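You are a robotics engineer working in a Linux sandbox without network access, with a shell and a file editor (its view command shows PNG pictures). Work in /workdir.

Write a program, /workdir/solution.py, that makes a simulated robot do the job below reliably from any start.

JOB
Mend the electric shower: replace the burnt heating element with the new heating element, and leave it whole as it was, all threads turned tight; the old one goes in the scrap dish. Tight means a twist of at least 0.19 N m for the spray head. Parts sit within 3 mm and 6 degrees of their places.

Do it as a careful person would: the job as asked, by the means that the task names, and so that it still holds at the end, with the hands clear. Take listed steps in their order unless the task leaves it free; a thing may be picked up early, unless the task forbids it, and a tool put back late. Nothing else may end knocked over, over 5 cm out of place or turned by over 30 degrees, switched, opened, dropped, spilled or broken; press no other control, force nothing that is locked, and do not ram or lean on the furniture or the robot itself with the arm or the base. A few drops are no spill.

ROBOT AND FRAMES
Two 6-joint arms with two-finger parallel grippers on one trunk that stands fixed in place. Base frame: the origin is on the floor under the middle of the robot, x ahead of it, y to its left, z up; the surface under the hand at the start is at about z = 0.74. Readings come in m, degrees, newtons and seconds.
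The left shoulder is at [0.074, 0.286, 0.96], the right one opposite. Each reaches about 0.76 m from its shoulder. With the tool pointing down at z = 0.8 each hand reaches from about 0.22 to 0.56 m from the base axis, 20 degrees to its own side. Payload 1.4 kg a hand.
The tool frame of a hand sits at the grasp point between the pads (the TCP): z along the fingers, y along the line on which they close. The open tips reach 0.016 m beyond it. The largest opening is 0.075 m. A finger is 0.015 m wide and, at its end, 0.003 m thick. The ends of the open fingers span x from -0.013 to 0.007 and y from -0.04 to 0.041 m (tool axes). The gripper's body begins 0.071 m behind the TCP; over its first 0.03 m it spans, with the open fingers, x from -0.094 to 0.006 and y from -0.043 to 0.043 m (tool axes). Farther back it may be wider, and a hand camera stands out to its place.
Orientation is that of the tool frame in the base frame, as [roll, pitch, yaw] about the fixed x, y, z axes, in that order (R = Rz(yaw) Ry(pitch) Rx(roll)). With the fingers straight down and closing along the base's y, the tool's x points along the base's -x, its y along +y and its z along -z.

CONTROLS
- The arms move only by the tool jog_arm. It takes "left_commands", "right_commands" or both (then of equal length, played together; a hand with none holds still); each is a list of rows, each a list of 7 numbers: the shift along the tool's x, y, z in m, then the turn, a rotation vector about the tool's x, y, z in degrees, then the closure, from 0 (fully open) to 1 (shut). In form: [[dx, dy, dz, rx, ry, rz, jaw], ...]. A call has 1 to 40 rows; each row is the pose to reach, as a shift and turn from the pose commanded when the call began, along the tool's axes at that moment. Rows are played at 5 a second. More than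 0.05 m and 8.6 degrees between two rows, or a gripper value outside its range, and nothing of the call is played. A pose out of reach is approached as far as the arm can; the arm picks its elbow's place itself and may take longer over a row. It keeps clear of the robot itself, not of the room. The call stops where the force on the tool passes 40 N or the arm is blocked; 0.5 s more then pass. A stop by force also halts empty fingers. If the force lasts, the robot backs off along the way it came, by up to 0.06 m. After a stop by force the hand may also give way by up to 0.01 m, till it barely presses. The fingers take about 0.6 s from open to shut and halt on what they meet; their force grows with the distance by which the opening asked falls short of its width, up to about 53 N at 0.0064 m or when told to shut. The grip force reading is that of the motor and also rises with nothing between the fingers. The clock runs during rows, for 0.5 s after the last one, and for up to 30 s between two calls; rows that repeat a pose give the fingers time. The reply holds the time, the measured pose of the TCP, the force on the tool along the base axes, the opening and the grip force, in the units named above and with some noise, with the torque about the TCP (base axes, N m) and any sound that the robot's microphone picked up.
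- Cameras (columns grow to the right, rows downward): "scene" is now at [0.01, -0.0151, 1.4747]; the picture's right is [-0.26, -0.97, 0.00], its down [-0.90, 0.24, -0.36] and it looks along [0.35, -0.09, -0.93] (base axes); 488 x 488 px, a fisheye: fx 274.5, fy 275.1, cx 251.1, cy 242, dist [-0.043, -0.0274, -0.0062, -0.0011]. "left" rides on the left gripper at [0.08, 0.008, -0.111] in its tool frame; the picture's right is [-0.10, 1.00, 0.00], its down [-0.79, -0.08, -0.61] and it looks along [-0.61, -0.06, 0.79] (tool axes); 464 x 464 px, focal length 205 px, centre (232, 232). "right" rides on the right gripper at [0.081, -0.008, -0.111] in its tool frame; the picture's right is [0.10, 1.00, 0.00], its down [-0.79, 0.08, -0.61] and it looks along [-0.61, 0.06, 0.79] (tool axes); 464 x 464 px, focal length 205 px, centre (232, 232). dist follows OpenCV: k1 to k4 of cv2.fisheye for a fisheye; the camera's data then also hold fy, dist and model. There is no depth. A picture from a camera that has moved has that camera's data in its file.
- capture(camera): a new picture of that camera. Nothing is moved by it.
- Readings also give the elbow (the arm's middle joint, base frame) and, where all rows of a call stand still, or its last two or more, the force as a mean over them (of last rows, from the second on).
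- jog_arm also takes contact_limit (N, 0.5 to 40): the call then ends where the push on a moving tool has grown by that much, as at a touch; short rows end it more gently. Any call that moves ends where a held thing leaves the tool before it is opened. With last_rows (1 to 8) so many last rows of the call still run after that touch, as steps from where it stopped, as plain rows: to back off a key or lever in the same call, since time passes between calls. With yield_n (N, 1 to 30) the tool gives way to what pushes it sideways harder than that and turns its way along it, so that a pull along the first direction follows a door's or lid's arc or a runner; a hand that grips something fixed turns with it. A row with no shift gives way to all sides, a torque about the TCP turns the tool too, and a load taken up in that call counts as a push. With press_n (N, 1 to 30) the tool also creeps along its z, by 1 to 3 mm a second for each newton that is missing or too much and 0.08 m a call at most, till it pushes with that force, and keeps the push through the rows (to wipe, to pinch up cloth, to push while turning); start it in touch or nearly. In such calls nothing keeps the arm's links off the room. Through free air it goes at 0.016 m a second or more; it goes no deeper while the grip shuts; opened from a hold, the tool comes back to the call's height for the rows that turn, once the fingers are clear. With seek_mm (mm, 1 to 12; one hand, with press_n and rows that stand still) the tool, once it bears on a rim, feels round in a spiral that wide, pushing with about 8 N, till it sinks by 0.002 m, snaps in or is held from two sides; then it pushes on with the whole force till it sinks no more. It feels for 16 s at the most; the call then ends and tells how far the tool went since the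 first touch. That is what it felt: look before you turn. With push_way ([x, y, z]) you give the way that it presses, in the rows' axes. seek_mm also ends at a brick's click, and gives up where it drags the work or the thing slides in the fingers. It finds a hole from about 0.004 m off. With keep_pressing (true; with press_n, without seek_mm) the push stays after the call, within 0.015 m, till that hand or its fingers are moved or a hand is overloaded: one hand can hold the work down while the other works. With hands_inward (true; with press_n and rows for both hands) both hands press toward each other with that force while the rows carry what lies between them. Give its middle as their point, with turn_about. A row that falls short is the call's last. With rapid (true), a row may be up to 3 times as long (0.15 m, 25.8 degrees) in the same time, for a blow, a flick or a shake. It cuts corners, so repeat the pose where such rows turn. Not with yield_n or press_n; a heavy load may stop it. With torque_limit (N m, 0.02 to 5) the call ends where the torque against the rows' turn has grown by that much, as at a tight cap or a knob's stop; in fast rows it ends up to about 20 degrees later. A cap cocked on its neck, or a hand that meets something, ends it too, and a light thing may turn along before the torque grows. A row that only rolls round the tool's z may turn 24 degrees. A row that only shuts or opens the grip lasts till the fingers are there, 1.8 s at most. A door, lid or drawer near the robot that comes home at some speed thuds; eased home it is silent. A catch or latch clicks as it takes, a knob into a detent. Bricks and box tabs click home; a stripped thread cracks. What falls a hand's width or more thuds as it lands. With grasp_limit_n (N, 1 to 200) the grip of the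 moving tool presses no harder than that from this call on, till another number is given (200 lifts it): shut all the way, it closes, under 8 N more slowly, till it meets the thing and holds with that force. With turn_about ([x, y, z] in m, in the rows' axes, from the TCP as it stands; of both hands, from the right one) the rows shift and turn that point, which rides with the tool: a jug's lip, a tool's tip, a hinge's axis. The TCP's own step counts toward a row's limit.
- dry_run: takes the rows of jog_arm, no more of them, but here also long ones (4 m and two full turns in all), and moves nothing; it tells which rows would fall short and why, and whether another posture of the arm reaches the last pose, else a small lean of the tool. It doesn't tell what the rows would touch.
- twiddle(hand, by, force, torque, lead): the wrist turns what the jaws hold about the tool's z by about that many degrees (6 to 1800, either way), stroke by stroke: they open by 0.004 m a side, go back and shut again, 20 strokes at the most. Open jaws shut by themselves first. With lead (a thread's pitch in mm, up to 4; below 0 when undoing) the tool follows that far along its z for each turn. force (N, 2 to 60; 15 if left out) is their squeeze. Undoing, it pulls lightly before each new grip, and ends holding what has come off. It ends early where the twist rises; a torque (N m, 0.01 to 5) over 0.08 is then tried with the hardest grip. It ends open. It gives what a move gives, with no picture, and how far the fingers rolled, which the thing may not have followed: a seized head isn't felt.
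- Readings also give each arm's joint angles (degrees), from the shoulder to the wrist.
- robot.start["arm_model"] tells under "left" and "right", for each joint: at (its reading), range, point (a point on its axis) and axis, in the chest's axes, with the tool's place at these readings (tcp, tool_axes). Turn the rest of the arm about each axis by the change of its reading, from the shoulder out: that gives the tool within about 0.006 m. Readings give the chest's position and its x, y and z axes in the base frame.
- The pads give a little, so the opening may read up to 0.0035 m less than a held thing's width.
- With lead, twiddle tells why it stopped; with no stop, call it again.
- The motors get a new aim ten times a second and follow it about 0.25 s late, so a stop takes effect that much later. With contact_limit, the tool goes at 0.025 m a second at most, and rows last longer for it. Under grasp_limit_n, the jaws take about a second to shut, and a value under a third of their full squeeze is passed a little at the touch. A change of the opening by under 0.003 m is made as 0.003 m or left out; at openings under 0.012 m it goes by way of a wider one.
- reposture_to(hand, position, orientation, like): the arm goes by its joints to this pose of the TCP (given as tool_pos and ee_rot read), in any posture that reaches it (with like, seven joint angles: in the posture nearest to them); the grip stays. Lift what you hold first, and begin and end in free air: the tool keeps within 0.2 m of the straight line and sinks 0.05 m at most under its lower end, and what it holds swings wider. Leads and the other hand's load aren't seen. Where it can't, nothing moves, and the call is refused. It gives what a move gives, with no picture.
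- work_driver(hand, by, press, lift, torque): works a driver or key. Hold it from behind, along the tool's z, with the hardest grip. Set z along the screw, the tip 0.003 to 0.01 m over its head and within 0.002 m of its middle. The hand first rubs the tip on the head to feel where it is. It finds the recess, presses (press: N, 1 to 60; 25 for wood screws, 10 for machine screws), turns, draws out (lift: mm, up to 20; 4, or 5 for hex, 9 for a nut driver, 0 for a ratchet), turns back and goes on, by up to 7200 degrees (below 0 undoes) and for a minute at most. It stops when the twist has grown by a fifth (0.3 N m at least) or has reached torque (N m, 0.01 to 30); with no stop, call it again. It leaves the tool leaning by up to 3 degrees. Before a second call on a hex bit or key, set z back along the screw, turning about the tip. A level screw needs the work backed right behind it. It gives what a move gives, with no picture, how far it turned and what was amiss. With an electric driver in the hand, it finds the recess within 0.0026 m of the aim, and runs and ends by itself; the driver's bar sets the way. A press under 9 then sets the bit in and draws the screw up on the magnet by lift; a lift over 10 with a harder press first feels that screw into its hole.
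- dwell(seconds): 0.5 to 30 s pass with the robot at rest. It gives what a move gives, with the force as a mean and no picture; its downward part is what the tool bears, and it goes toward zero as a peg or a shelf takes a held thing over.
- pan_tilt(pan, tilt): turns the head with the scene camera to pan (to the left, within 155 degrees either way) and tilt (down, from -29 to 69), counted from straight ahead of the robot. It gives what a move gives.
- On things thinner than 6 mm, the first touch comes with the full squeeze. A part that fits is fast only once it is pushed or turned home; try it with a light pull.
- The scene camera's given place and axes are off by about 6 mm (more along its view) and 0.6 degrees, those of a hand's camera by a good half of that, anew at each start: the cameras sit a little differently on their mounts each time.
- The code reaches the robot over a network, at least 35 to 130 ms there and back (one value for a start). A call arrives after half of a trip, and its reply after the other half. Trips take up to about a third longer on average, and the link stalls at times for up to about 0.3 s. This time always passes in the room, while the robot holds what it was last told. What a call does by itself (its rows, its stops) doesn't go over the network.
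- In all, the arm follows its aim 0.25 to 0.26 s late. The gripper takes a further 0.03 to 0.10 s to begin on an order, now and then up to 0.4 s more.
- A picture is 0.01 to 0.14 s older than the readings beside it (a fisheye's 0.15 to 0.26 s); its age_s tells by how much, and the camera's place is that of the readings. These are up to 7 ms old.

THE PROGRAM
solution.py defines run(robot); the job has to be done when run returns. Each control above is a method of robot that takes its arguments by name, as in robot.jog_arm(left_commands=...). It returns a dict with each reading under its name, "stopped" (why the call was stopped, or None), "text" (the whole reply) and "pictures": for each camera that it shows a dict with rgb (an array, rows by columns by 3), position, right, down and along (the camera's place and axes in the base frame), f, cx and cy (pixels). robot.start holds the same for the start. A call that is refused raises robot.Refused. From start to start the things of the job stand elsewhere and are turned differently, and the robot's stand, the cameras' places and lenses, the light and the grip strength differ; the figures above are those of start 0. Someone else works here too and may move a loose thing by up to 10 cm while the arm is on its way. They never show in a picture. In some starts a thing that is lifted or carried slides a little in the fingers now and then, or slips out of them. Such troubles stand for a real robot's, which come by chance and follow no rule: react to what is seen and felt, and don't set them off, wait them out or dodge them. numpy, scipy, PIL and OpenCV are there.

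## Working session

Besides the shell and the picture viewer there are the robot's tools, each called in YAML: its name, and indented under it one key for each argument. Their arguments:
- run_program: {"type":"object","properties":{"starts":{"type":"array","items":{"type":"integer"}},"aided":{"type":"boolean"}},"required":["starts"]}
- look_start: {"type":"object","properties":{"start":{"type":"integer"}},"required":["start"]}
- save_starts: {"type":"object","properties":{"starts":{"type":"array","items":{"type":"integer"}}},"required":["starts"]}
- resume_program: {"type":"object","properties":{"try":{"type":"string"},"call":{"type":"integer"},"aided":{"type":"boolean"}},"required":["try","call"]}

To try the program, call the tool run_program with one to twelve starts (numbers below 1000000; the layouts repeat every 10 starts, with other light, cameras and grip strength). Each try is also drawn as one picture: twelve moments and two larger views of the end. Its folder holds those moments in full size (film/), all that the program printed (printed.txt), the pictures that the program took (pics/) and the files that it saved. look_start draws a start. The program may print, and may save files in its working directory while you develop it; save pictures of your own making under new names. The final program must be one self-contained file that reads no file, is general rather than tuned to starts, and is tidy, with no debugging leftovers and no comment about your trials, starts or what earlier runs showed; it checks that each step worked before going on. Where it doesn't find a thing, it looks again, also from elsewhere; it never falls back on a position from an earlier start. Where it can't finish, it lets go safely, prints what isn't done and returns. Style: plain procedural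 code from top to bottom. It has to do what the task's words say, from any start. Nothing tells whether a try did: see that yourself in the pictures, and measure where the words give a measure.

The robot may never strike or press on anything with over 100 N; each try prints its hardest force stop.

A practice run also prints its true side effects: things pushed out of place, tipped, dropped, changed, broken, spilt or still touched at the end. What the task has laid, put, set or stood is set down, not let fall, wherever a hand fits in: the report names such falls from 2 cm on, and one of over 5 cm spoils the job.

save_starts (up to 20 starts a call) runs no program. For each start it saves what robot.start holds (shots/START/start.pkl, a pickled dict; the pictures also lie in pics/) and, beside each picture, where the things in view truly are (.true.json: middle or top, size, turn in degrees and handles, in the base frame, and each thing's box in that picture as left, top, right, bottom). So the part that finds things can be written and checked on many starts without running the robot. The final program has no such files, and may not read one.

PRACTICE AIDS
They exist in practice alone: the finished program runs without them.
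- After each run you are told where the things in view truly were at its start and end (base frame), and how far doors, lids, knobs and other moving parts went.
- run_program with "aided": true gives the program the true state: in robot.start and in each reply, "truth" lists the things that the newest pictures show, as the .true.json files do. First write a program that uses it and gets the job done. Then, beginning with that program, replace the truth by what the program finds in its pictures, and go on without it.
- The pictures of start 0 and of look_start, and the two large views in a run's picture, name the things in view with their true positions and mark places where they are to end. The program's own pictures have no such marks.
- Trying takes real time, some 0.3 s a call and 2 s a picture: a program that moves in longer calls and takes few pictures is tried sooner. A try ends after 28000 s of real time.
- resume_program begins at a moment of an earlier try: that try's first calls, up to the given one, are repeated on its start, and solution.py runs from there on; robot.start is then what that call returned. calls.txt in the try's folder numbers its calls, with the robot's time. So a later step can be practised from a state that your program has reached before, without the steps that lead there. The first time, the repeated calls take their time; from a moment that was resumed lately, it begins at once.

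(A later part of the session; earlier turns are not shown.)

```bash
cd /workdir; ls; ls dev; wc -l dev/*.py; cat dev/vis1.py
```

```text
dev
pics
runs
shots
solution.py
start0
tmp
e1.py
e10.py
e11.py
e12.py
e2.py
e3.py
e4.py
e5.py
e6.py
e7.py
e8.py
e9.py
kin.py
lib0.py
m1.py
m2.py
m3.py
m4.py
m5.py
model.py
mont.py
t1.py
t2.py
t3.py
vis0.py
vis1.py
   15 dev/e1.py
   23 dev/e10.py
   30 dev/e11.py
   42 dev/e12.py
   15 dev/e2.py
   26 dev/e3.py
   14 dev/e4.py
   15 dev/e5.py
   24 dev/e6.py
   28 dev/e7.py
   11 dev/e8.py
   29 dev/e9.py
   31 dev/kin.py
   74 dev/lib0.py
   22 dev/m1.py
    7 dev/m2.py
   19 dev/m3.py
   31 dev/m4.py
   49 dev/m5.py
    1 dev/model.py
   18 dev/mont.py
   17 dev/t1.py
   11 dev/t2.py
   13 dev/t3.py
  170 dev/vis0.py
  188 dev/vis1.py
  923 total
import numpy as np, cv2, pickle
from scipy.spatial.transform import Rotation as Rot
np.set_printoptions(precision=4, suppress=True, linewidth=200)
# colours: (brightness, red-blue, green-magenta) as logs against the table
TABLE, TOP, WALL, DIM = (0, 0, 0), (0.45, -0.3, 0), (0.1, -0.3, 0), (-0.1, -0.3, 0)
GREY, SLATE, BLUE, NAVY = (-0.1, -0.55, 0), (-0.5, -0.55, 0), (-0.3, -1.5, 0), (-0.7, -1.4, 0)
ORANGE, RUST, COIL, BLACK, BRASS = (-0.1, 1.0, -0.3), (-0.45, 1.1, -0.3), (-0.2, -0.2, 0), (-1.2, -0.3, 0), (-0.1, 0.9, 0.3)
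MIX = np.array([[1 / 3, 1 / 3, 1 / 3], [1, 0, -1], [-0.5, 1, -0.5]], np.float32)
def load(f): return pickle.load(open(f, 'rb'))
def cam_of(pic):
    u, _, vt = np.linalg.svd(np.array([pic['right'], pic['down'], pic['along']], float).T)
    return dict(p=np.array(pic['position'], float), R=u @ vt, f=pic['f'], c=np.array([pic['cx'], pic['cy']]) - 0.5, img=cv2.GaussianBlur(pic['rgb'].astype(np.float32), (0, 0), 0.6) + 12)
def project(cam, P):
    X = (P - cam['p']) @ cam['R']
    return X[..., :2] / np.maximum(X[..., 2:], 1e-3) * cam['f'] + cam['c']
def rays(cam, uv):
    d = np.concatenate([(uv - cam['c']) / cam['f'], np.ones(uv.shape[:-1] + (1,))], -1) @ cam['R'].T
    return d / np.linalg.norm(d, axis=-1, keepdims=True)
def sample(img, uv):
    flat = uv.reshape(-1, 2).astype(np.float32); n = len(flat)
    out = cv2.remap(img, np.vstack([flat, np.zeros((-n % 1024, 2), np.float32)]).reshape(-1, 1024, 2), None, cv2.INTER_LINEAR, borderMode=cv2.BORDER_REPLICATE)
    return out.reshape((-1,) + img.shape[2:])[:n].reshape(uv.shape[:-1] + img.shape[2:])
def lathe(start, *steps, at=(0, 0, 0), axes=np.eye(3)):
    pts = np.array([start] + [s[:2] for s in steps], float) / 1000
    pts[:, 1] += 1e-6 * np.arange(len(pts))
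    return dict(pts=pts, colours=np.array([s[2] for s in steps], float), at=np.array(at) / 1000, axes=axes)
def cast(shape, eye, d):
    depth, colour, face = np.full(len(d), np.inf), np.zeros((len(d), 3)), np.full(len(d), -1)
    for j, s in enumerate(shape):
        o, v = (eye - s['at']) @ s['axes'], d @ s['axes']
        (r0, z0), (r1, z1) = s['pts'][:-1].T[:, :, None], s['pts'][1:].T[:, :, None]
        slope = (r1 - r0) / (z1 - z0); t0 = -(v @ o); o = o + t0[:, None] * v
        a, b = r0 + slope * (o[:, 2] - z0), slope * v[:, 2]
        A, B, C = v[:, 0] ** 2 + v[:, 1] ** 2 - b ** 2, o[:, 0] * v[:, 0] + o[:, 1] * v[:, 1] - a * b, o[:, 0] ** 2 + o[:, 1] ** 2 - a ** 2
        with np.errstate(invalid='ignore', divide='ignore'):
            root = np.sqrt(B * B - A * C)
            for t in ((-B - root) / A, (-B + root) / A):
                z = o[:, 2] + t * v[:, 2]
                t = np.where(((z - z0) * (z - z1) <= 0) & (t + t0 > 0), t + t0, np.inf)
                k = t.argmin(axis=0); t = t.min(axis=0); near = t < depth
                depth[near], colour[near], face[near] = t[near], s['colours'][k[near]], 100 * j + k[near]
    return depth, colour, face
def contour(shape, eye, step=0.003, counts=None):
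    P, T, I = [], [], []
    for j, s in enumerate(shape):
        e = (eye - s['at']) @ s['axes']; Ps, Ts = [], []
        pts = s['pts']; ref = pts if counts is None else counts[j]['pts']
        for k, (r, z) in enumerate(pts):
            if ref[k][0] > 0:
                a = np.linspace(0, 2 * np.pi, int(2 * np.pi * np.sqrt(ref[k][0] * 0.05) / step) + 1, endpoint=False)
                Ps.append(np.c_[r * np.cos(a), r * np.sin(a), z + 0 * a]); Ts.append(np.c_[-np.sin(a), np.cos(a), 0 * a]); I += [100 * j + k] * len(a)
        for k, ((r0, z0), (r1, z1)) in enumerate(zip(pts, pts[1:])):
            if abs(ref[k + 1][1] - ref[k][1]) < 1e-3: continue
            c = (r0 + (r1 - r0) / (z1 - z0) * (e[2] - z0)) / np.hypot(e[0], e[1])
            n = int(np.hypot(*(ref[k + 1] - ref[k])) / (0.7 * step)) + 1
            u = (np.arange(n) + 0.5) / n; r = r0 + u * (r1 - r0)
            for a in np.arctan2(e[1], e[0]) + np.arccos(np.clip(c, -1, 1)) * np.array([1, -1]):
                Ps.append(np.c_[r * np.cos(a), r * np.sin(a), z0 + u * (z1 - z0)]); Ts.append(np.tile([(r1 - r0) * np.cos(a), (r1 - r0) * np.sin(a), z1 - z0], (n, 1))); I += [100 * j + 50 + k if abs(c) < 0.99 else -1] * n
        P.append(np.vstack(Ps) @ s['axes'].T + s['at']); T.append(np.vstack(Ts) @ s['axes'].T)
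    return np.vstack(P), np.vstack(T), np.array(I)
def normals(cam, P, T):
    uv = project(cam, P); t = project(cam, P + T / np.linalg.norm(T, axis=1, keepdims=True) * 1e-4) - uv
    t /= np.linalg.norm(t, axis=1, keepdims=True) + 1e-12
    return uv, np.c_[-t[:, 1], t[:, 0]]
def edges_of(cam, shape, p, R, full=False):
    eye = (cam['p'] - p) @ R
    P, T, I = contour(shape, eye); Pw = P @ R.T + p
    uv, n = normals(cam, Pw, T @ R.T)
    (da, ca, fa), (db, cb, fb) = [cast(shape, eye, rays(cam, uv + k * n) @ R) for k in (-0.7, 0.7)]
    near = cast(shape, eye, (P - eye) / np.linalg.norm(P - eye, axis=1, keepdims=True) * (1 - 1e-9))[0]
    step = cb - ca; size = np.linalg.norm(step, axis=1)
    ok = (size > 0.1) & (near > np.linalg.norm(P - eye, axis=1) - 0.002) & (I >= 0) & ((uv > 3) & (uv < 460)).all(axis=1)
    if 'mask' in cam: ok &= sample(cam['mask'], uv) < 0.5
    step = step / np.maximum(size, 1e-6)[:, None]
    if full: return P, Pw, uv, n, step, ok, I
    return Pw[ok], uv[ok], n[ok], step[ok]
def find_edges(cam, uv, n, step, sigma):
    s = np.arange(-np.ceil(2.2 * sigma) - 1.5, np.ceil(2.2 * sigma) + 1.6, 0.5)
    t = np.c_[n[:, 1], -n[:, 0]][:, None]
    line = uv[:, None] + s[:, None] * n[:, None]
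    v = sample(cam['img'], np.stack([line - t, line, line + t])).mean(axis=0)
    d = ((v[:, 2:] - v[:, :-2]) / v.mean(axis=1, keepdims=True)) @ MIX.T; s = s[1:-1]
    g = (d * step[:, None]).sum(axis=2)
    a, b, c = g[:, :-2], g[:, 1:-1], g[:, 2:]
    at = s[1:-1] + np.clip(0.25 * (a - c) / np.minimum(a - 2 * b + c, -1e-9), -0.5, 0.5)
    w = np.where((b > a) & (b >= c) & (b > 0), b ** 2 / (b ** 2 + 0.04 ** 2), 0) * np.exp(-0.5 * (at / sigma) ** 2)
    k = w.argmax(axis=1); i = np.arange(len(uv))
    return at[i, k], w[i, k]
def slopes(cam, Pw, n):
    X = (Pw - cam['p']) @ cam['R']
    return (np.c_[n, -(n * X[:, :2]).sum(axis=1) / X[:, 2]] * cam['f'] / X[:, 2:]) @ cam['R'].T
def fit(cam, shape, p, R, sig=(4, 3, 3, 2, 2, 1.5, 1, 1), sp=(0.02, 0.02, 0.015), sa=5.0):
    p0, R0 = p.copy(), R.copy(); q = 0
    prior = np.r_[1 / np.array(sp), np.ones(3) / np.radians(sa)] ** 2
    for s in sig:
        Pw, uv, n, step = edges_of(cam, shape, p, R)
        if len(uv) < 15: return p, R, 0.0
        off, w = find_edges(cam, uv, n, step, s)
        G = slopes(cam, Pw, n); J = np.c_[G, np.cross(Pw - p, G)]
        e = np.r_[p0 - p, Rot.from_matrix(R0 @ R.T).as_rotvec()]
        x = np.zeros(6)
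        for _ in range(4):
            ww = w / (1 + ((off - J @ x) / (0.6 * s)) ** 2) / s ** 2
            x = np.linalg.solve(J.T * ww @ J + np.diag(prior), J.T @ (ww * off) + prior * e)
        p = p + x[:3]; R = Rot.from_rotvec(x[3:]).as_matrix() @ R
    return p, R, w.mean()
def gradients(cam):
    if 'G' not in cam:
        im = cv2.pyrDown(np.log(cam['img']) @ MIX.T)
        G = np.concatenate([cv2.Sobel(im, cv2.CV_32F, 1, 0), cv2.Sobel(im, cv2.CV_32F, 0, 1)], axis=2) / 8
        G /= np.sqrt((G ** 2).sum(axis=2, keepdims=True) + 0.05 ** 2)
        if 'mask' in cam: G *= 1 - cam['mask'][::2, ::2, None]
        cam['G'] = np.pad(G, ((60, 60), (60, 60), (0, 0)))
    return cam['G']
def search(cam, shape, p, R, w=20, scales=(0.84, 0.92, 1.0, 1.08, 1.16), top=3, **kw):
    G = gradients(cam); found = []
    bare = {k: v for k, v in cam.items() if k != 'mask'}
    for s in scales:
        ps = cam['p'] + (p - cam['p']) * s
        Pw, uv, n, step = edges_of(bare, shape, ps, R)
        acc = np.zeros((2 * w + 1, 2 * w + 1), np.float32)
        for (u, v), e in zip(np.round(uv / 2).astype(int) + 60, np.c_[step * n[:, :1], step * n[:, 1:]].astype(np.float32)):
            acc += G[v - w:v + w + 1, u - w:u + w + 1] @ e
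        acc /= len(uv) + 20
        vs, us = np.nonzero(acc == cv2.dilate(acc, np.ones((5, 5))))
        X = (ps - cam['p']) @ cam['R']
        for i in np.argsort(-acc[vs, us])[:top]:
            found.append((acc[vs[i], us[i]], ps + cam['R'] @ np.array([us[i] - w, vs[i] - w, 0]) * 2 * X[2] / cam['f']))
    found.sort(key=lambda c: -c[0])
    return max((fit(cam, shape, c[1], R, **kw) for c in found[:top]), key=lambda r: r[2])
def draw(pic, cam, items, size=450):
    uv = np.vstack([edges_of(cam, m, p, R)[1] for m, p, R in items])
    if len(uv) < 2: uv = np.array([[0., 0], [464, 464]])
    c = (uv.min(0) + uv.max(0)) / 2; h = (uv.max(0) - uv.min(0)).max() / 2 + 8
    sc = size / 2 / h; box = c - h
    im = cv2.warpAffine(np.ascontiguousarray(pic['rgb'][:, :, ::-1]), np.array([[sc, 0, -box[0] * sc], [0, sc, -box[1] * sc]]), (size, size), flags=cv2.INTER_CUBIC)
    for u in (uv - box[:2]) * sc: cv2.circle(im, tuple(int(round(x * 8)) for x in u), 8, (255, 0, 255), -1, cv2.LINE_AA, 3)
    return np.ascontiguousarray(im[::-1, ::-1])
def sheet(ims, cols, out):
    ims = list(ims)
    while len(ims) % cols: ims.append(ims[0] * 0)
    cv2.imwrite(out, np.vstack([np.hstack(ims[i:i + cols]) for i in range(0, len(ims), cols)]))
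def true_of(d, name):
    for t in d['truth']:
        if t['name'] == name and 'centre' in t:
            p = np.array(t['centre'], float); p[2] = t['foot_top_z'][0]
            if name == 'electric shower':
                p[:2] += 0.018 * np.array([np.cos(np.radians(t['yaw'])), np.sin(np.radians(t['yaw']))]); p[2] = 0.74
            return p, Rot.from_euler('z', t['yaw'] + 180, degrees=True).as_matrix()
    return None, None
def refine_shape(make, v0, views, sv=2.0, rounds=(3, 2, 2, 1.5, 1.5, 1, 1, 0.8, 0.8)):
    v = np.array(v0, float); nv = len(v); sv = np.ones(nv) * sv
    for s in rounds:
        m = make(v); N = nv + 6 * len(views); H = np.zeros((N, N)); g = np.zeros(N); stat = {}
        H[:nv, :nv] += np.diag(1 / sv ** 2); g[:nv] += (np.array(v0) - v) / sv ** 2
        for j, (cam, p, R) in enumerate(views):
            eye = R.T @ (cam['p'] - p); P, Pw, uv, n, step, ok, I = edges_of(cam, m, p, R, True)
            off, w = find_edges(cam, uv, n, step, s); w = w * ok; G = slopes(cam, Pw, n)
            J = np.zeros((len(P), N)); J[:, nv + 6 * j:nv + 6 * j + 6] = np.c_[G, np.cross(Pw - p, G)]
            for k in range(nv):
                vv = v.copy(); vv[k] += 0.01
                J[:, k] = (((contour(make(vv), eye, counts=m)[0] - P) @ R.T) * G).sum(axis=1) / 0.01
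            ww = w / (1 + (off / (0.6 * s)) ** 2) / (0.7 * s) ** 2
            H += J.T * ww @ J; g += J.T @ (ww * off)
            H[nv + 6 * j:nv + 6 * j + 6, nv + 6 * j:nv + 6 * j + 6] += np.diag([1e3] * 3 + [100] * 3)
            for i in set(I[ok]): stat.setdefault(int(i), []).extend(w[(I == i) & ok])
        x = np.linalg.solve(H, g); v += x[:nv]
        for j, vw in enumerate(views):
            d = x[nv + 6 * j:nv + 6 * j + 6]; vw[1] = vw[1] + d[:3]; vw[2] = Rot.from_rotvec(d[3:]).as_matrix() @ vw[2]
    print('shape', v.round(2), '\n  sd', np.sqrt(np.diag(np.linalg.inv(H)))[:nv].round(2), '\n  support', {k: (round(float(np.mean(x)), 2), len(x) // len(views)) for k, x in sorted(stat.items())})
    return v
def study(make, v0, name, files, sv=2.0, out='../tmp/m.png', cols=4, **kw):
    views, ds = [], []
    for f in files:
        d = load(f'../runs/{f}.pkl'); cam = cam_of(d['pic']); p0, R0 = true_of(d, name)
        if p0 is None: print('no', f); continue
        p, R, q = search(cam, make(v0), p0, R0, **kw); views.append([cam, p, R]); ds.append((f, d, p0, R0))
    v = refine_shape(make, v0, views, sv); ims = []; cols_seen = {}
    for (f, d, p0, R0), (cam, p, R) in zip(ds, views):
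        p, R, q = search(cam, make(v), p0, R0, **kw)
        print(f, ((p - p0) * 1000).round(1), np.degrees(Rot.from_matrix(R @ R0.T).as_rotvec()).round(1), round(q, 2)); ims.append(draw(d['pic'], cam, [(make(v), p, R)]))
        uv = np.stack(np.meshgrid(np.arange(0, 464, 2.), np.arange(0, 464, 2.)), -1).reshape(-1, 2)
        _, _, face = cast(make(v), (cam['p'] - p) @ R, rays(cam, uv) @ R); c = np.log(sample(cam['img'], uv)) @ MIX.T
        tab = np.median(c[(uv[:, 1] < 150) & (face < 0)], axis=0)
        for k in set(face):
            if k >= 0 and (face == k).sum() > 8: cols_seen.setdefault(int(k), []).append(np.median(c[face == k], axis=0) - tab)
    print({k: np.median(np.array(x, float), axis=0).round(2).tolist() for k, x in sorted(cols_seen.items())})
    sheet(ims, cols, out); return v
```

```bash
cd /workdir; cat dev/lib0.py dev/kin.py; cat dev/m5.py; cat dev/e12.py
```

```text
import numpy as np, cv2, pickle, json
from scipy.spatial.transform import Rotation as Rot
np.set_printoptions(precision=4, suppress=True, linewidth=200)
S = {}
def Rm(rpy): return Rot.from_euler('xyz', rpy, degrees=True).as_matrix()
def down(yaw=0.0, lean=0.0):
    """tool down; yaw about base z; lean: fingers point forward by lean degrees"""
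    R0 = np.diag([-1.0, 1.0, -1.0])
    return Rot.from_euler('z', yaw, degrees=True).as_matrix() @ Rot.from_euler('y', -lean, degrees=True).as_matrix() @ R0
def init(robot):
    S['robot'] = robot; S['r'] = robot.start
    S['cmd'] = {h: pose(h) for h in ('left', 'right')}
    S['jaw'] = {h: 1 - robot.start[h + '_width'] / 0.075 if robot.start[h + '_gripper_force'] < 3 else 1.0 for h in ('left', 'right')}
    S['jaw'] = {h: min(1, max(0, v)) for h, v in S['jaw'].items()}
    S['n'] = 0
def pose(h):
    r = S['r']
    return np.array(r[h + '_tool_pos'], float), Rm(r[h + '_ee_rot'])
def show(h, tag=''):
    r = S['r']
    print(f"{tag:14s} t={r['time']:.1f} {h[0]} p={np.array(r[h+'_tool_pos'])} rot={r[h+'_ee_rot']} F={r[h+'_wrist_force']} T={r[h+'_torque']} w={r[h+'_width']} g={r[h+'_gripper_force']} j={r[h+'_joint angles']} stop={r['stopped']}")
def rows_to(h, p, R, jaw, step=0.03, astep=7.0, hold=0):
    p0, R0 = S['cmd'][h]
    d = R0.T @ (np.array(p) - p0); rv = np.degrees(Rot.from_matrix(R0.T @ R).as_rotvec())
    n = int(max(1, np.ceil(np.linalg.norm(d) / step), np.ceil(np.linalg.norm(rv) / astep)))
    rows = [list(d * k / n) + list(rv * k / n) + [jaw] for k in range(1, n + 1)]
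    return [[float(x) for x in r] for r in rows + [rows[-1]] * hold]
def move(h, p, R=None, jaw=None, step=0.03, astep=7.0, hold=0, **kw):
    if R is None: R = S['cmd'][h][1]
    if jaw is None: jaw = S['jaw'][h]
    rows = rows_to(h, p, R, jaw, step, astep, hold)
    r = S['robot'].jog_arm(**{h + '_commands': rows}, **kw)
    S['r'] = r; S['jaw'][h] = jaw
    S['cmd'][h] = (np.array(p, float), R) if not r['stopped'] else pose(h)
    return r
def snap(cam, name):
    r = S['robot'].capture(camera=cam)
    pic = r['pictures'][cam]
    d = dict(pic=pic, truth=r.get('truth'), read={k: v for k, v in S['r'].items() if k not in ('pictures',)})
    pickle.dump(d, open(f'{name}.pkl', 'wb'))
    return pic
def thing(name, r=None):
    r = r or S['robot'].start
    for t in r['truth']:
        if t['name'] == name and 'centre' in t: return t
def tr(r=None):
    r = r or S['robot'].capture(camera='scene')
    for t in r.get('truth', []):
        if 'centre' in t and t['name'] not in ('leaflet', 'scrap dish','kitchen light switch'): print('     ', t['name'], t['centre'], t['size'], t['yaw'], t['tilt'], t['foot_top_z'])
    return r
def extra(r):
    for l in r['text'].split('\n'):
        if not l.startswith(('time:', 'left_', 'right_', 'chest', 'head pan')): print('   >', l)
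KP = np.array([80, 80, 80, 10, 10, 10.0])
def ffpose(h, p, R, F, M=np.zeros(3)):
    m = MODEL[h]
    q, _ = ik(m, p, R, S['r'][h + '_joint angles'])
    q[IDX] += np.degrees(jac(m, q).T @ np.r_[F, M] / KP)
    return fk(m, q)
def move2(goals, n, hold=0, **kw):
    args = {}
    for h, (p, R) in goals.items():
        p0, R0 = S['cmd'][h]
        d = R0.T @ (np.array(p) - p0); rv = np.degrees(Rot.from_matrix(R0.T @ R).as_rotvec())
        rows = [[float(x) for x in list(d * k / n) + list(rv * k / n) + [S['jaw'][h]]] for k in range(1, n + 1)]
        args[h + '_commands'] = rows + [rows[-1]] * hold
    r = S['robot'].jog_arm(**args, **kw); S['r'] = r
    for h in goals: S['cmd'][h] = goals[h] if not r['stopped'] else pose(h)
    return r
def tr2(skip=('leaflet', 'scrap dish','kitchen light switch','card holder','spray head','baffle plate')):
    r = S['robot'].capture(camera='scene')
    for t in r.get('truth', []):
        if 'centre' in t and t['name'] not in skip: print('     ', t['name'], t['centre'], t['yaw'], t['tilt'], t['foot_top_z'])
    return r
import numpy as np
from scipy.spatial.transform import Rotation as Rot
from scipy.optimize import least_squares
def rodr(axis, a):
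    x, y, z = axis; K = np.array([[0, -z, y], [z, 0, -x], [-y, x, 0]])
    return np.eye(3) + np.sin(a) * K + (1 - np.cos(a)) * K @ K
def fk(m, q, chest=np.array([0, 0, 0.96])):
    R = np.eye(3); t = np.zeros(3)
    for i in range(7):
        ax = np.array(m['axis'][i]); n = np.linalg.norm(ax)
        if n < 0.5: continue
        Ri = rodr(ax / n, np.radians(q[i] - m['at'][i])); p = np.array(m['point'][i])
        t = t + R @ (p - Ri @ p); R = R @ Ri
    return chest + t + R @ np.array(m['tcp']), R @ np.array(m['tool_axes']).T
IDX = [0, 1, 3, 4, 5, 6]
def ik(m, p, R, q0=None):
    q = np.array(m['at'] if q0 is None else q0, float)
    lo = np.array(m['range'])[IDX, 0]; hi = np.array(m['range'])[IDX, 1]
    def f(x):
        q[IDX] = x; pp, RR = fk(m, q)
        return np.r_[(pp - p) * 1000, Rot.from_matrix(RR @ R.T).as_rotvec() * 200]
    s = least_squares(f, np.clip(q[IDX], lo + .01, hi - .01), bounds=(lo, hi))
    q[IDX] = s.x
    return q, np.linalg.norm(s.fun)
def jac(m, q):
    p0, R0 = fk(m, q); J = np.zeros((6, 6))
    for k, i in enumerate(IDX):
        qq = np.array(q, float); qq[i] += 0.01
        p, R = fk(m, qq)
        J[:, k] = np.r_[p - p0, Rot.from_matrix(R @ R0.T).as_rotvec()] / np.radians(0.01)
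    return J
from vis1 import *
from m4 import toolcam
import glob
def finger_pts(v, w):
    x0, xs, t0, t1, t2, t3, xi0, xi1, zt, ti = v
    outer = np.array([[x0 + xs * z / 50, t, z] for t, z in ((t0, 13), (t1, -9), (t2, -28), (t3, -46))])
    inner = np.array([[xi1, ti, -25], [xi0, ti, 10]])
    tip = np.array([[x0 - 2, 0.8, zt], [x0 - 2, 1.6, zt]])
    P, T = [], []
    for sg in (1, -1):
        for line, n in ((outer, 14), (inner, 25), (tip, 4)):
            L = np.c_[line[:, 0], sg * (line[:, 1] + w * 500), line[:, 2]] / 1000
            for a, b in zip(L, L[1:]):
                P.append(a + (b - a) * ((np.arange(n) + 0.5) / n)[:, None]); T.append(np.tile((b - a) * sg, (n, 1)))
    return np.vstack(P), np.vstack(T)
groups = []
for s in range(20):
    d = pickle.load(open(f'../shots/{s}/start.pkl', 'rb'))
    for h in ('left', 'right'):
        g = [(toolcam(d['pictures'][h], d, h), 0.075)]
        if h == 'right':
            for f in glob.glob(f'../runs/015_start{s}/fr*.pkl'):
                e = load(f); g.append((toolcam(e['pic'], e['read'], h), e['read']['right_width']))
        for c, w in g:
            c['p'] = np.array([0.0795, 0.0068, -0.112]) if h == 'left' else np.array([0.0808, -0.0092, -0.1116])
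            c['R'] = Rot.from_euler('xyz', [-37.76, 0, 95.59 if h == 'left' else 84.41], degrees=True).as_matrix()
        groups.append((s, h, g))
v0 = np.array([6, 0, 2.8, 7, 15, 22.5, -11, -35, 16, 0.0]); v = v0.copy(); nv = len(v); sv = np.array([2, 2, 2, 2, 2, 2, 5, 5, 1, 0.01])
X = np.zeros((len(groups), 6))
for s in (8, 6, 4, 3, 2, 2, 1.5, 1, 1, 1, 0.8):
    N = nv + 6 * len(groups); H = np.zeros((N, N)); g_ = np.zeros(N)
    H[:nv, :nv] += np.diag(1 / sv ** 2); g_[:nv] += (v0 - v) / sv ** 2; Q = []
    for j, (_, h, g) in enumerate(groups):
        pr = np.r_[[1 / 0.002 ** 2] * 3, [1 / np.radians(0.2) ** 2] * 3] * 5; sl = slice(nv + 6 * j, nv + 6 * j + 6)
        H[sl, sl] += np.diag(pr); g_[sl] -= pr * X[j]
        for c0, w in g:
            cam = dict(c0, p=c0['p'] + X[j, :3], R=Rot.from_rotvec(X[j, 3:]).as_matrix() @ c0['R'])
            P, T = finger_pts(v, w); uv, n = normals(cam, P, T)
            off, wt = find_edges(cam, uv, n, np.tile([1.0, 0, 0], (len(P), 1)), s); G = slopes(cam, P, n)
            J = np.zeros((len(P), N)); J[:, sl] = -np.c_[G, np.cross(P - cam['p'], G)]
            for k in range(nv):
                vv = v.copy(); vv[k] += 0.01; J[:, k] = ((finger_pts(vv, w)[0] - P) * G).sum(1) / 0.01
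            ww = wt / (1 + (off / (0.6 * s)) ** 2) / s ** 2
            H += J.T * ww @ J; g_ += J.T @ (ww * off)
        Q.append((wt.mean(), np.sqrt((wt * off ** 2).sum() / wt.sum())))
    x = np.linalg.solve(H, g_); v += x[:nv]; X += x[nv:].reshape(-1, 6)
print(v.round(2)); print('mean', X[::2].mean(0) * 1000, X[1::2].mean(0) * 1000, 'sd', X.std(0) * 1000)
for (s, h, g), x, q in zip(groups, X, Q): print(s, h[0], (x[:3] * 1000).round(1), np.round(q, 2), end=' | ' if h == 'left' else '\n')
pickle.dump({(s, h): x for (s, h, g), x in zip(groups, X)}, open('../tmp/mounts.pkl', 'wb'))
def okpose(h, p, R):
    q, e = ik(MODEL[h], np.array(p), R)
    return e < 0.5
def jmove(h, qs, hold=0):
    p0, R0 = S['cmd'][h]; rows = []
    for q in qs:
        p, R = fk(MODEL[h], q)
        rows.append([float(x) for x in np.r_[R0.T @ (p - p0), np.degrees(Rot.from_matrix(R0.T @ R).as_rotvec()), S['jaw'][h]]])
    S['r'] = S['robot'].jog_arm(**{h + '_commands': rows + [rows[-1]] * hold}); S['cmd'][h] = (p, R)
    return ik(MODEL[h], *pose(h), q)[0]
def run(robot):
    global MODEL
    init(robot); MODEL = robot.start['arm_model']
    move2({'left': (np.array([0.25, 0.30, 0.97]), down(0, 0)), 'right': (np.array([0.25, -0.36, 0.97]), down(0, 0))}, 10)
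    robot.pan_tilt(pan=-5, tilt=55); snap('scene', 'scene0')
    r = robot.capture(camera='scene')
    c = np.array(thing('spray head', r)['centre']); n = 0
    for h, sg in (('right', 1), ('left', -1)):
        for k, jaw in enumerate((0, 0.35, 0.65, 0.95)):
            move(h, S['cmd'][h][0], jaw=jaw); snap(h, f'f{h[0]}{k}')
        move(h, S['cmd'][h][0], jaw=0)
        for yaw, lean, back, z in ((20, 20, 0.06, 0.93), (20, 0, 0.13, 0.93), (-25, 10, 0.11, 0.92), (-50, 5, 0.12, 0.92), (20, 10, 0.11, 0.98), (60, 10, 0.12, 0.92), (90, 10, 0.13, 0.92), (50, 40, 0.08, 0.93), (30, 65, 0.12, 0.92), (70, 65, 0.13, 0.92), (10, 45, 0.12, 0.88), (20, 20, 0.16, 0.85)):
            sh = np.array([0.06, -0.3 * sg]); d = c[:2] - sh; d /= np.linalg.norm(d)
            az = np.degrees(np.arctan2(d[1], d[0])); R = down(az + sg * (yaw - 20), lean)
            for extra_back in np.arange(0, 0.25, 0.02):
                p = np.r_[c[:2] - d * (back + extra_back), z]
                if okpose(h, p + np.r_[d * 0.015, 0], R): break
            else: continue
            move(h, p, R, step=0.04); show(h, f'c{n}'); snap(h, f'c{n}'); n += 1
        if h == 'right':
            p = np.r_[c[:2] - d * 0.12, 0.90]; R = down(az, 10); move(h, p, R)
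            q0 = ik(MODEL[h], p, R, S['r'][h + '_joint angles'])[0]
            one = np.zeros(7); one[IDX] = [1, 1, 1, 2, 2, 2]
            for k, s in enumerate((2, -2, 2, -2)):
                jmove(h, [q0 + s * one], 1); q = jmove(h, [q0 + s * one * u for u in (0.6, 0.3, 0.1, 0)], 1); print('from', s, (q - q0)[IDX].round(2), (pose(h)[0] - p) * 1000); snap(h, f'h{k}')
            for s in (0.1, 0.2, 0.3, 0.4, 0.5, 0.7, 0.9, 0.7, 0.5, 0.3, 0.1, -0.1, -0.3):
                q = jmove(h, [q0 - s * one]); print('step', -s, (q - q0)[IDX].round(2))
            for s in (1, -1):
                jmove(h, [q0 + 2 * s * one], 1)
                q = jmove(h, [q0 + s * one * u * (-1) ** i for i, u in enumerate((0.7, 0.6, 0.5, 0.42, 0.35, 0.28, 0.2, 0.13, 0.06, 0)) for _ in (0, 1)]); print('dither', s, (q - q0)[IDX].round(2), (pose(h)[0] - p) * 1000)
            S['r'] = robot.dwell(seconds=5); print('dwell', (pose(h)[0] - p) * 1000)
        move(h, [0.25, -0.33 * sg, 0.97], down(0, 0))
```

```bash
cd /workdir; cat dev/mont.py dev/m4.py dev/m3.py dev/m2.py; ls runs; ls runs/015_start0; python3 dev/mont.py tmp/m.png 1.0 3 1 runs/015_start0/fr0.pkl runs/015_start0/fr3.pkl runs/015_start0/c0.pkl runs/015_start0/c1.pkl runs/015_start0/c7.pkl runs/015_start0/c8.pkl
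```

```text
import sys,cv2,pickle,numpy as np
# usage: mont.py out scale cols rot files...
out,sc,cols,rot=sys.argv[1],float(sys.argv[2]),int(sys.argv[3]),int(sys.argv[4])
ims=[]
for f in sys.argv[5:]:
    crop=None
    if '@' in f:
        f,c=f.split('@'); crop=[int(x) for x in c.split(',')]
    im=pickle.load(open(f,'rb'))['pic']['rgb'][:,:,::-1] if f.endswith('pkl') else cv2.imread(f)
    if crop: im=im[crop[1]:crop[3],crop[0]:crop[2]]
    if rot: im=im[::-1,::-1]
    im=cv2.resize(np.ascontiguousarray(im),None,fx=sc,fy=sc,interpolation=cv2.INTER_CUBIC)
    cv2.putText(im,f.split('/')[-1],(4,16),0,0.5,(0,255,255),1)
    ims.append(im)
h=max(i.shape[0] for i in ims);w=max(i.shape[1] for i in ims)
ims=[cv2.copyMakeBorder(i,0,h-i.shape[0],0,w-i.shape[1],0) for i in ims]
while len(ims)%cols: ims.append(ims[0]*0)
cv2.imwrite(out,np.vstack([np.hstack(ims[i:i+cols]) for i in range(0,len(ims),cols)]))
from vis1 import *
import glob
def toolcam(pic, rd, h):
    cam = cam_of(pic); R = Rot.from_euler('xyz', rd[h + '_ee_rot'], degrees=True).as_matrix(); t = np.array(rd[h + '_tool_pos'])
    cam['p'] = R.T @ (cam['p'] - t); cam['R'] = R.T @ cam['R']; return cam
if __name__ == '__main__':
    for h in ('left', 'right'):
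        ps, Rs = [], []
        for s in range(20):
            d = pickle.load(open(f'../shots/{s}/start.pkl', 'rb')); c = toolcam(d['pictures'][h], d, h); ps.append(c['p']); Rs.append(c['R'])
        print(h, np.mean(ps, 0), np.std(ps, 0), Rot.from_matrix(Rs).mean().as_euler('xyz', degrees=True))
    ps, Rs = [], []
    for f in glob.glob('../runs/015*/c*.pkl'):
        d = load(f); c = toolcam(d['pic'], d['read'], 'right'); ps.append(c['p']); Rs.append(c['R'])
    print(np.mean(ps, 0), np.std(ps, 0), Rot.from_matrix(Rs).mean().as_euler('xyz', degrees=True), np.degrees((Rot.from_matrix(Rs) * Rot.from_matrix(Rs).mean().inv()).as_rotvec().std(0)))
    canvas = np.full((900, 1800, 3), 255, np.uint8)
    for n, st in enumerate((0, 1, 6, 13)):
        for k in range(3):
            d = load(f'../runs/015_start{st}/fr{k}.pkl'); cam = toolcam(d['pic'], d['read'], 'right'); w = d['read']['right_width']
            g = cam['img'].mean(2); m = (g < 90).astype(np.uint8)
            cs = max(cv2.findContours(m, cv2.RETR_LIST, cv2.CHAIN_APPROX_NONE)[0], key=len)[:, 0].astype(float)
            cs = cs[cs[:, 1] < 300]; r = rays(cam, cs); col = [(255, 0, 0), (0, 160, 0), (0, 0, 255)][k]
            for sg in (1, -1):
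                P = cam['p'] + r * ((sg * w / 2 - cam['p'][1]) / r[:, 1])[:, None]
                for x, y, z in P[(np.abs(P) < 0.1).all(1)] * 1000: cv2.circle(canvas, (int(n * 450 + 330 + x * 4), int(340 + z * 4)), 1, col, -1)
            P = cam['p'] + r * ((0.006 - cam['p'][0]) / r[:, 0])[:, None]
            for x, y, z in P * 1000: cv2.circle(canvas, (int(n * 450 + 100 + (abs(y) - w * 500) * 4), int(800 + z * 4)), 1, col, -1)
        for a in range(-80, 30, 10):
            cv2.line(canvas, (n * 450 + 330 + a * 4, 20), (n * 450 + 330 + a * 4, 420), (0, 0, 0) if a == 0 else (200, 200, 200), 1); cv2.line(canvas, (n * 450, 340 + a * 4), (n * 450 + 450, 340 + a * 4), (0, 0, 0) if a == 0 else (200, 200, 200), 1)
            cv2.line(canvas, (n * 450 + 100 - a * 4, 480), (n * 450 + 100 - a * 4, 880), (0, 0, 0) if a == 0 else (200, 200, 200), 1); cv2.line(canvas, (n * 450, 800 + a * 4), (n * 450 + 450, 800 + a * 4), (0, 0, 0) if a == 0 else (200, 200, 200), 1)
    cv2.imwrite('../tmp/m.png', canvas)
from vis1 import *
def head(v):
    r1, z1, rs, zs, rk, zk, zt = v
    return [lathe((58, 0), (r1, z1, WALL), (rs, zs, WALL), (rk, zk, TOP), (rk, zt, DIM), (0, 72, TOP))]
study(head, [58, 14, 53, 42, 29, 52, 70], 'spray head', ['007_start5/r2', '007_start5/r1', '008_start5/b0', '011_start5/a0'] + ['012_start5/' + x for x in 's0 s1 p0 p1 p2 q1'.split()] + ['003_start0/c0', '004_start5/a1'], sv=4, out='../tmp/m.png')
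def baffle(v):
    z0, z1, rk, zk = v
    return [lathe((40, 0), (40, z0, SLATE), (rk, z1, GREY), (rk, 25, SLATE), (0, 25, GREY))]
study(baffle, [4, 10, 11, 25], 'baffle plate', ['007_start5/r2', '007_start5/r3', '007_start5/r4', '007_start5/r5', '008_start5/a4', '008_start5/a3', '011_start5/b1', '012_start5/g0'], sv=4, out='../tmp/m2.png')
def chamber(v):
    r, r2, h = v
    return [lathe((r, 0), (r2, h, NAVY), (0, h, BLUE))]
study(chamber, [25, 25, 56], 'heating chamber', ['008_start5/b0', '008_start5/b1', '011_start5/a0', '011_start5/a1', '012_start5/s3', '012_start5/s4', '012_start5/p0', '012_start5/p1'], sv=[2, 2, 0.01], out='../tmp/m3.png')
def element(v):
    r, z1, z2, rc, rb = v
    return [lathe((0, 7), (rb, 7, RUST), (rb, z1, RUST), (rc, z1 + .01, RUST), (rc, z2, COIL), (r, z2 + .01, RUST), (r, 49, RUST), (0, 49, ORANGE))]
study(element, [12.5, 13, 37, 12, 12.5], 'new heating element', ['003_start0/c0', '003_start0/c1', '003_start0/c2', '008_start5/a3', '008_start5/a4', '008_start5/b1', '004_start5/a0', '004_start5/a5'], sv=[1, 2, 2, 1, 1], out='../tmp/m4.png')
cv2.imwrite('../tmp/m2.png', np.vstack([cv2.imread(f'../tmp/m{k}.png') for k in (2, 3, 4)])[::1, ::1])
cv2.imwrite('../tmp/m2.png', cv2.resize(cv2.imread('../tmp/m2.png'), None, fx=0.7, fy=0.7, interpolation=cv2.INTER_AREA))
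from vis1 import *
ALONG_X = np.array([[0, 0, 1.], [1, 0, 0], [0, 1, 0]])
def body(v):
    ro, ri, zs, rb, zb, zf, r1, r2, zr, zp, rp, x1, x2, rc = v
    return [lathe((46, 0), (rb, zb, DIM), (56, zs, WALL), (ro, zs, TOP), (ro, 60, WALL), (ri, 60, TOP), (ri, zf, DIM), (r2, zf, WALL), (r2, zr, DIM), (r1, zr, TOP), (r1, zf, DIM), (0, zf, DIM)),
            lathe((rp, 54), (rp, x1, WALL), (rc, x1, WALL), (rc, x2, WALL), (0, x2, DIM), at=(0, 0, zp), axes=ALONG_X)]
if __name__ == '__main__': study(body, [53, 49.2, 45, 54, 10, 25.6, 17.1, 19.3, 30, 30, 13.5, 103, 115, 15], 'electric shower', ['011_start5/b3', '011_start5/b0', '011_start5/b1', '008_start5/b0'] + ['012_start5/' + x for x in 's0 s1 s3 s4 g0 g2 p0 q1'.split()], sv=3)
002_start1
003_start0
004_start5
005_start5
006_start5
007_start5
008_start5
009_start5
010_start5
011_start5
012_start5
013_start5
014_start5
015_start0
015_start1
015_start13
015_start6
c0.pkl
c1.pkl
c10.pkl
c11.pkl
c2.pkl
c3.pkl
c4.pkl
c5.pkl
c6.pkl
c7.pkl
c8.pkl
c9.pkl
calls.txt
film
film.png
fr0.pkl
fr1.pkl
fr2.pkl
fr3.pkl
pics
printed.txt
scene0.pkl
solution.py
```

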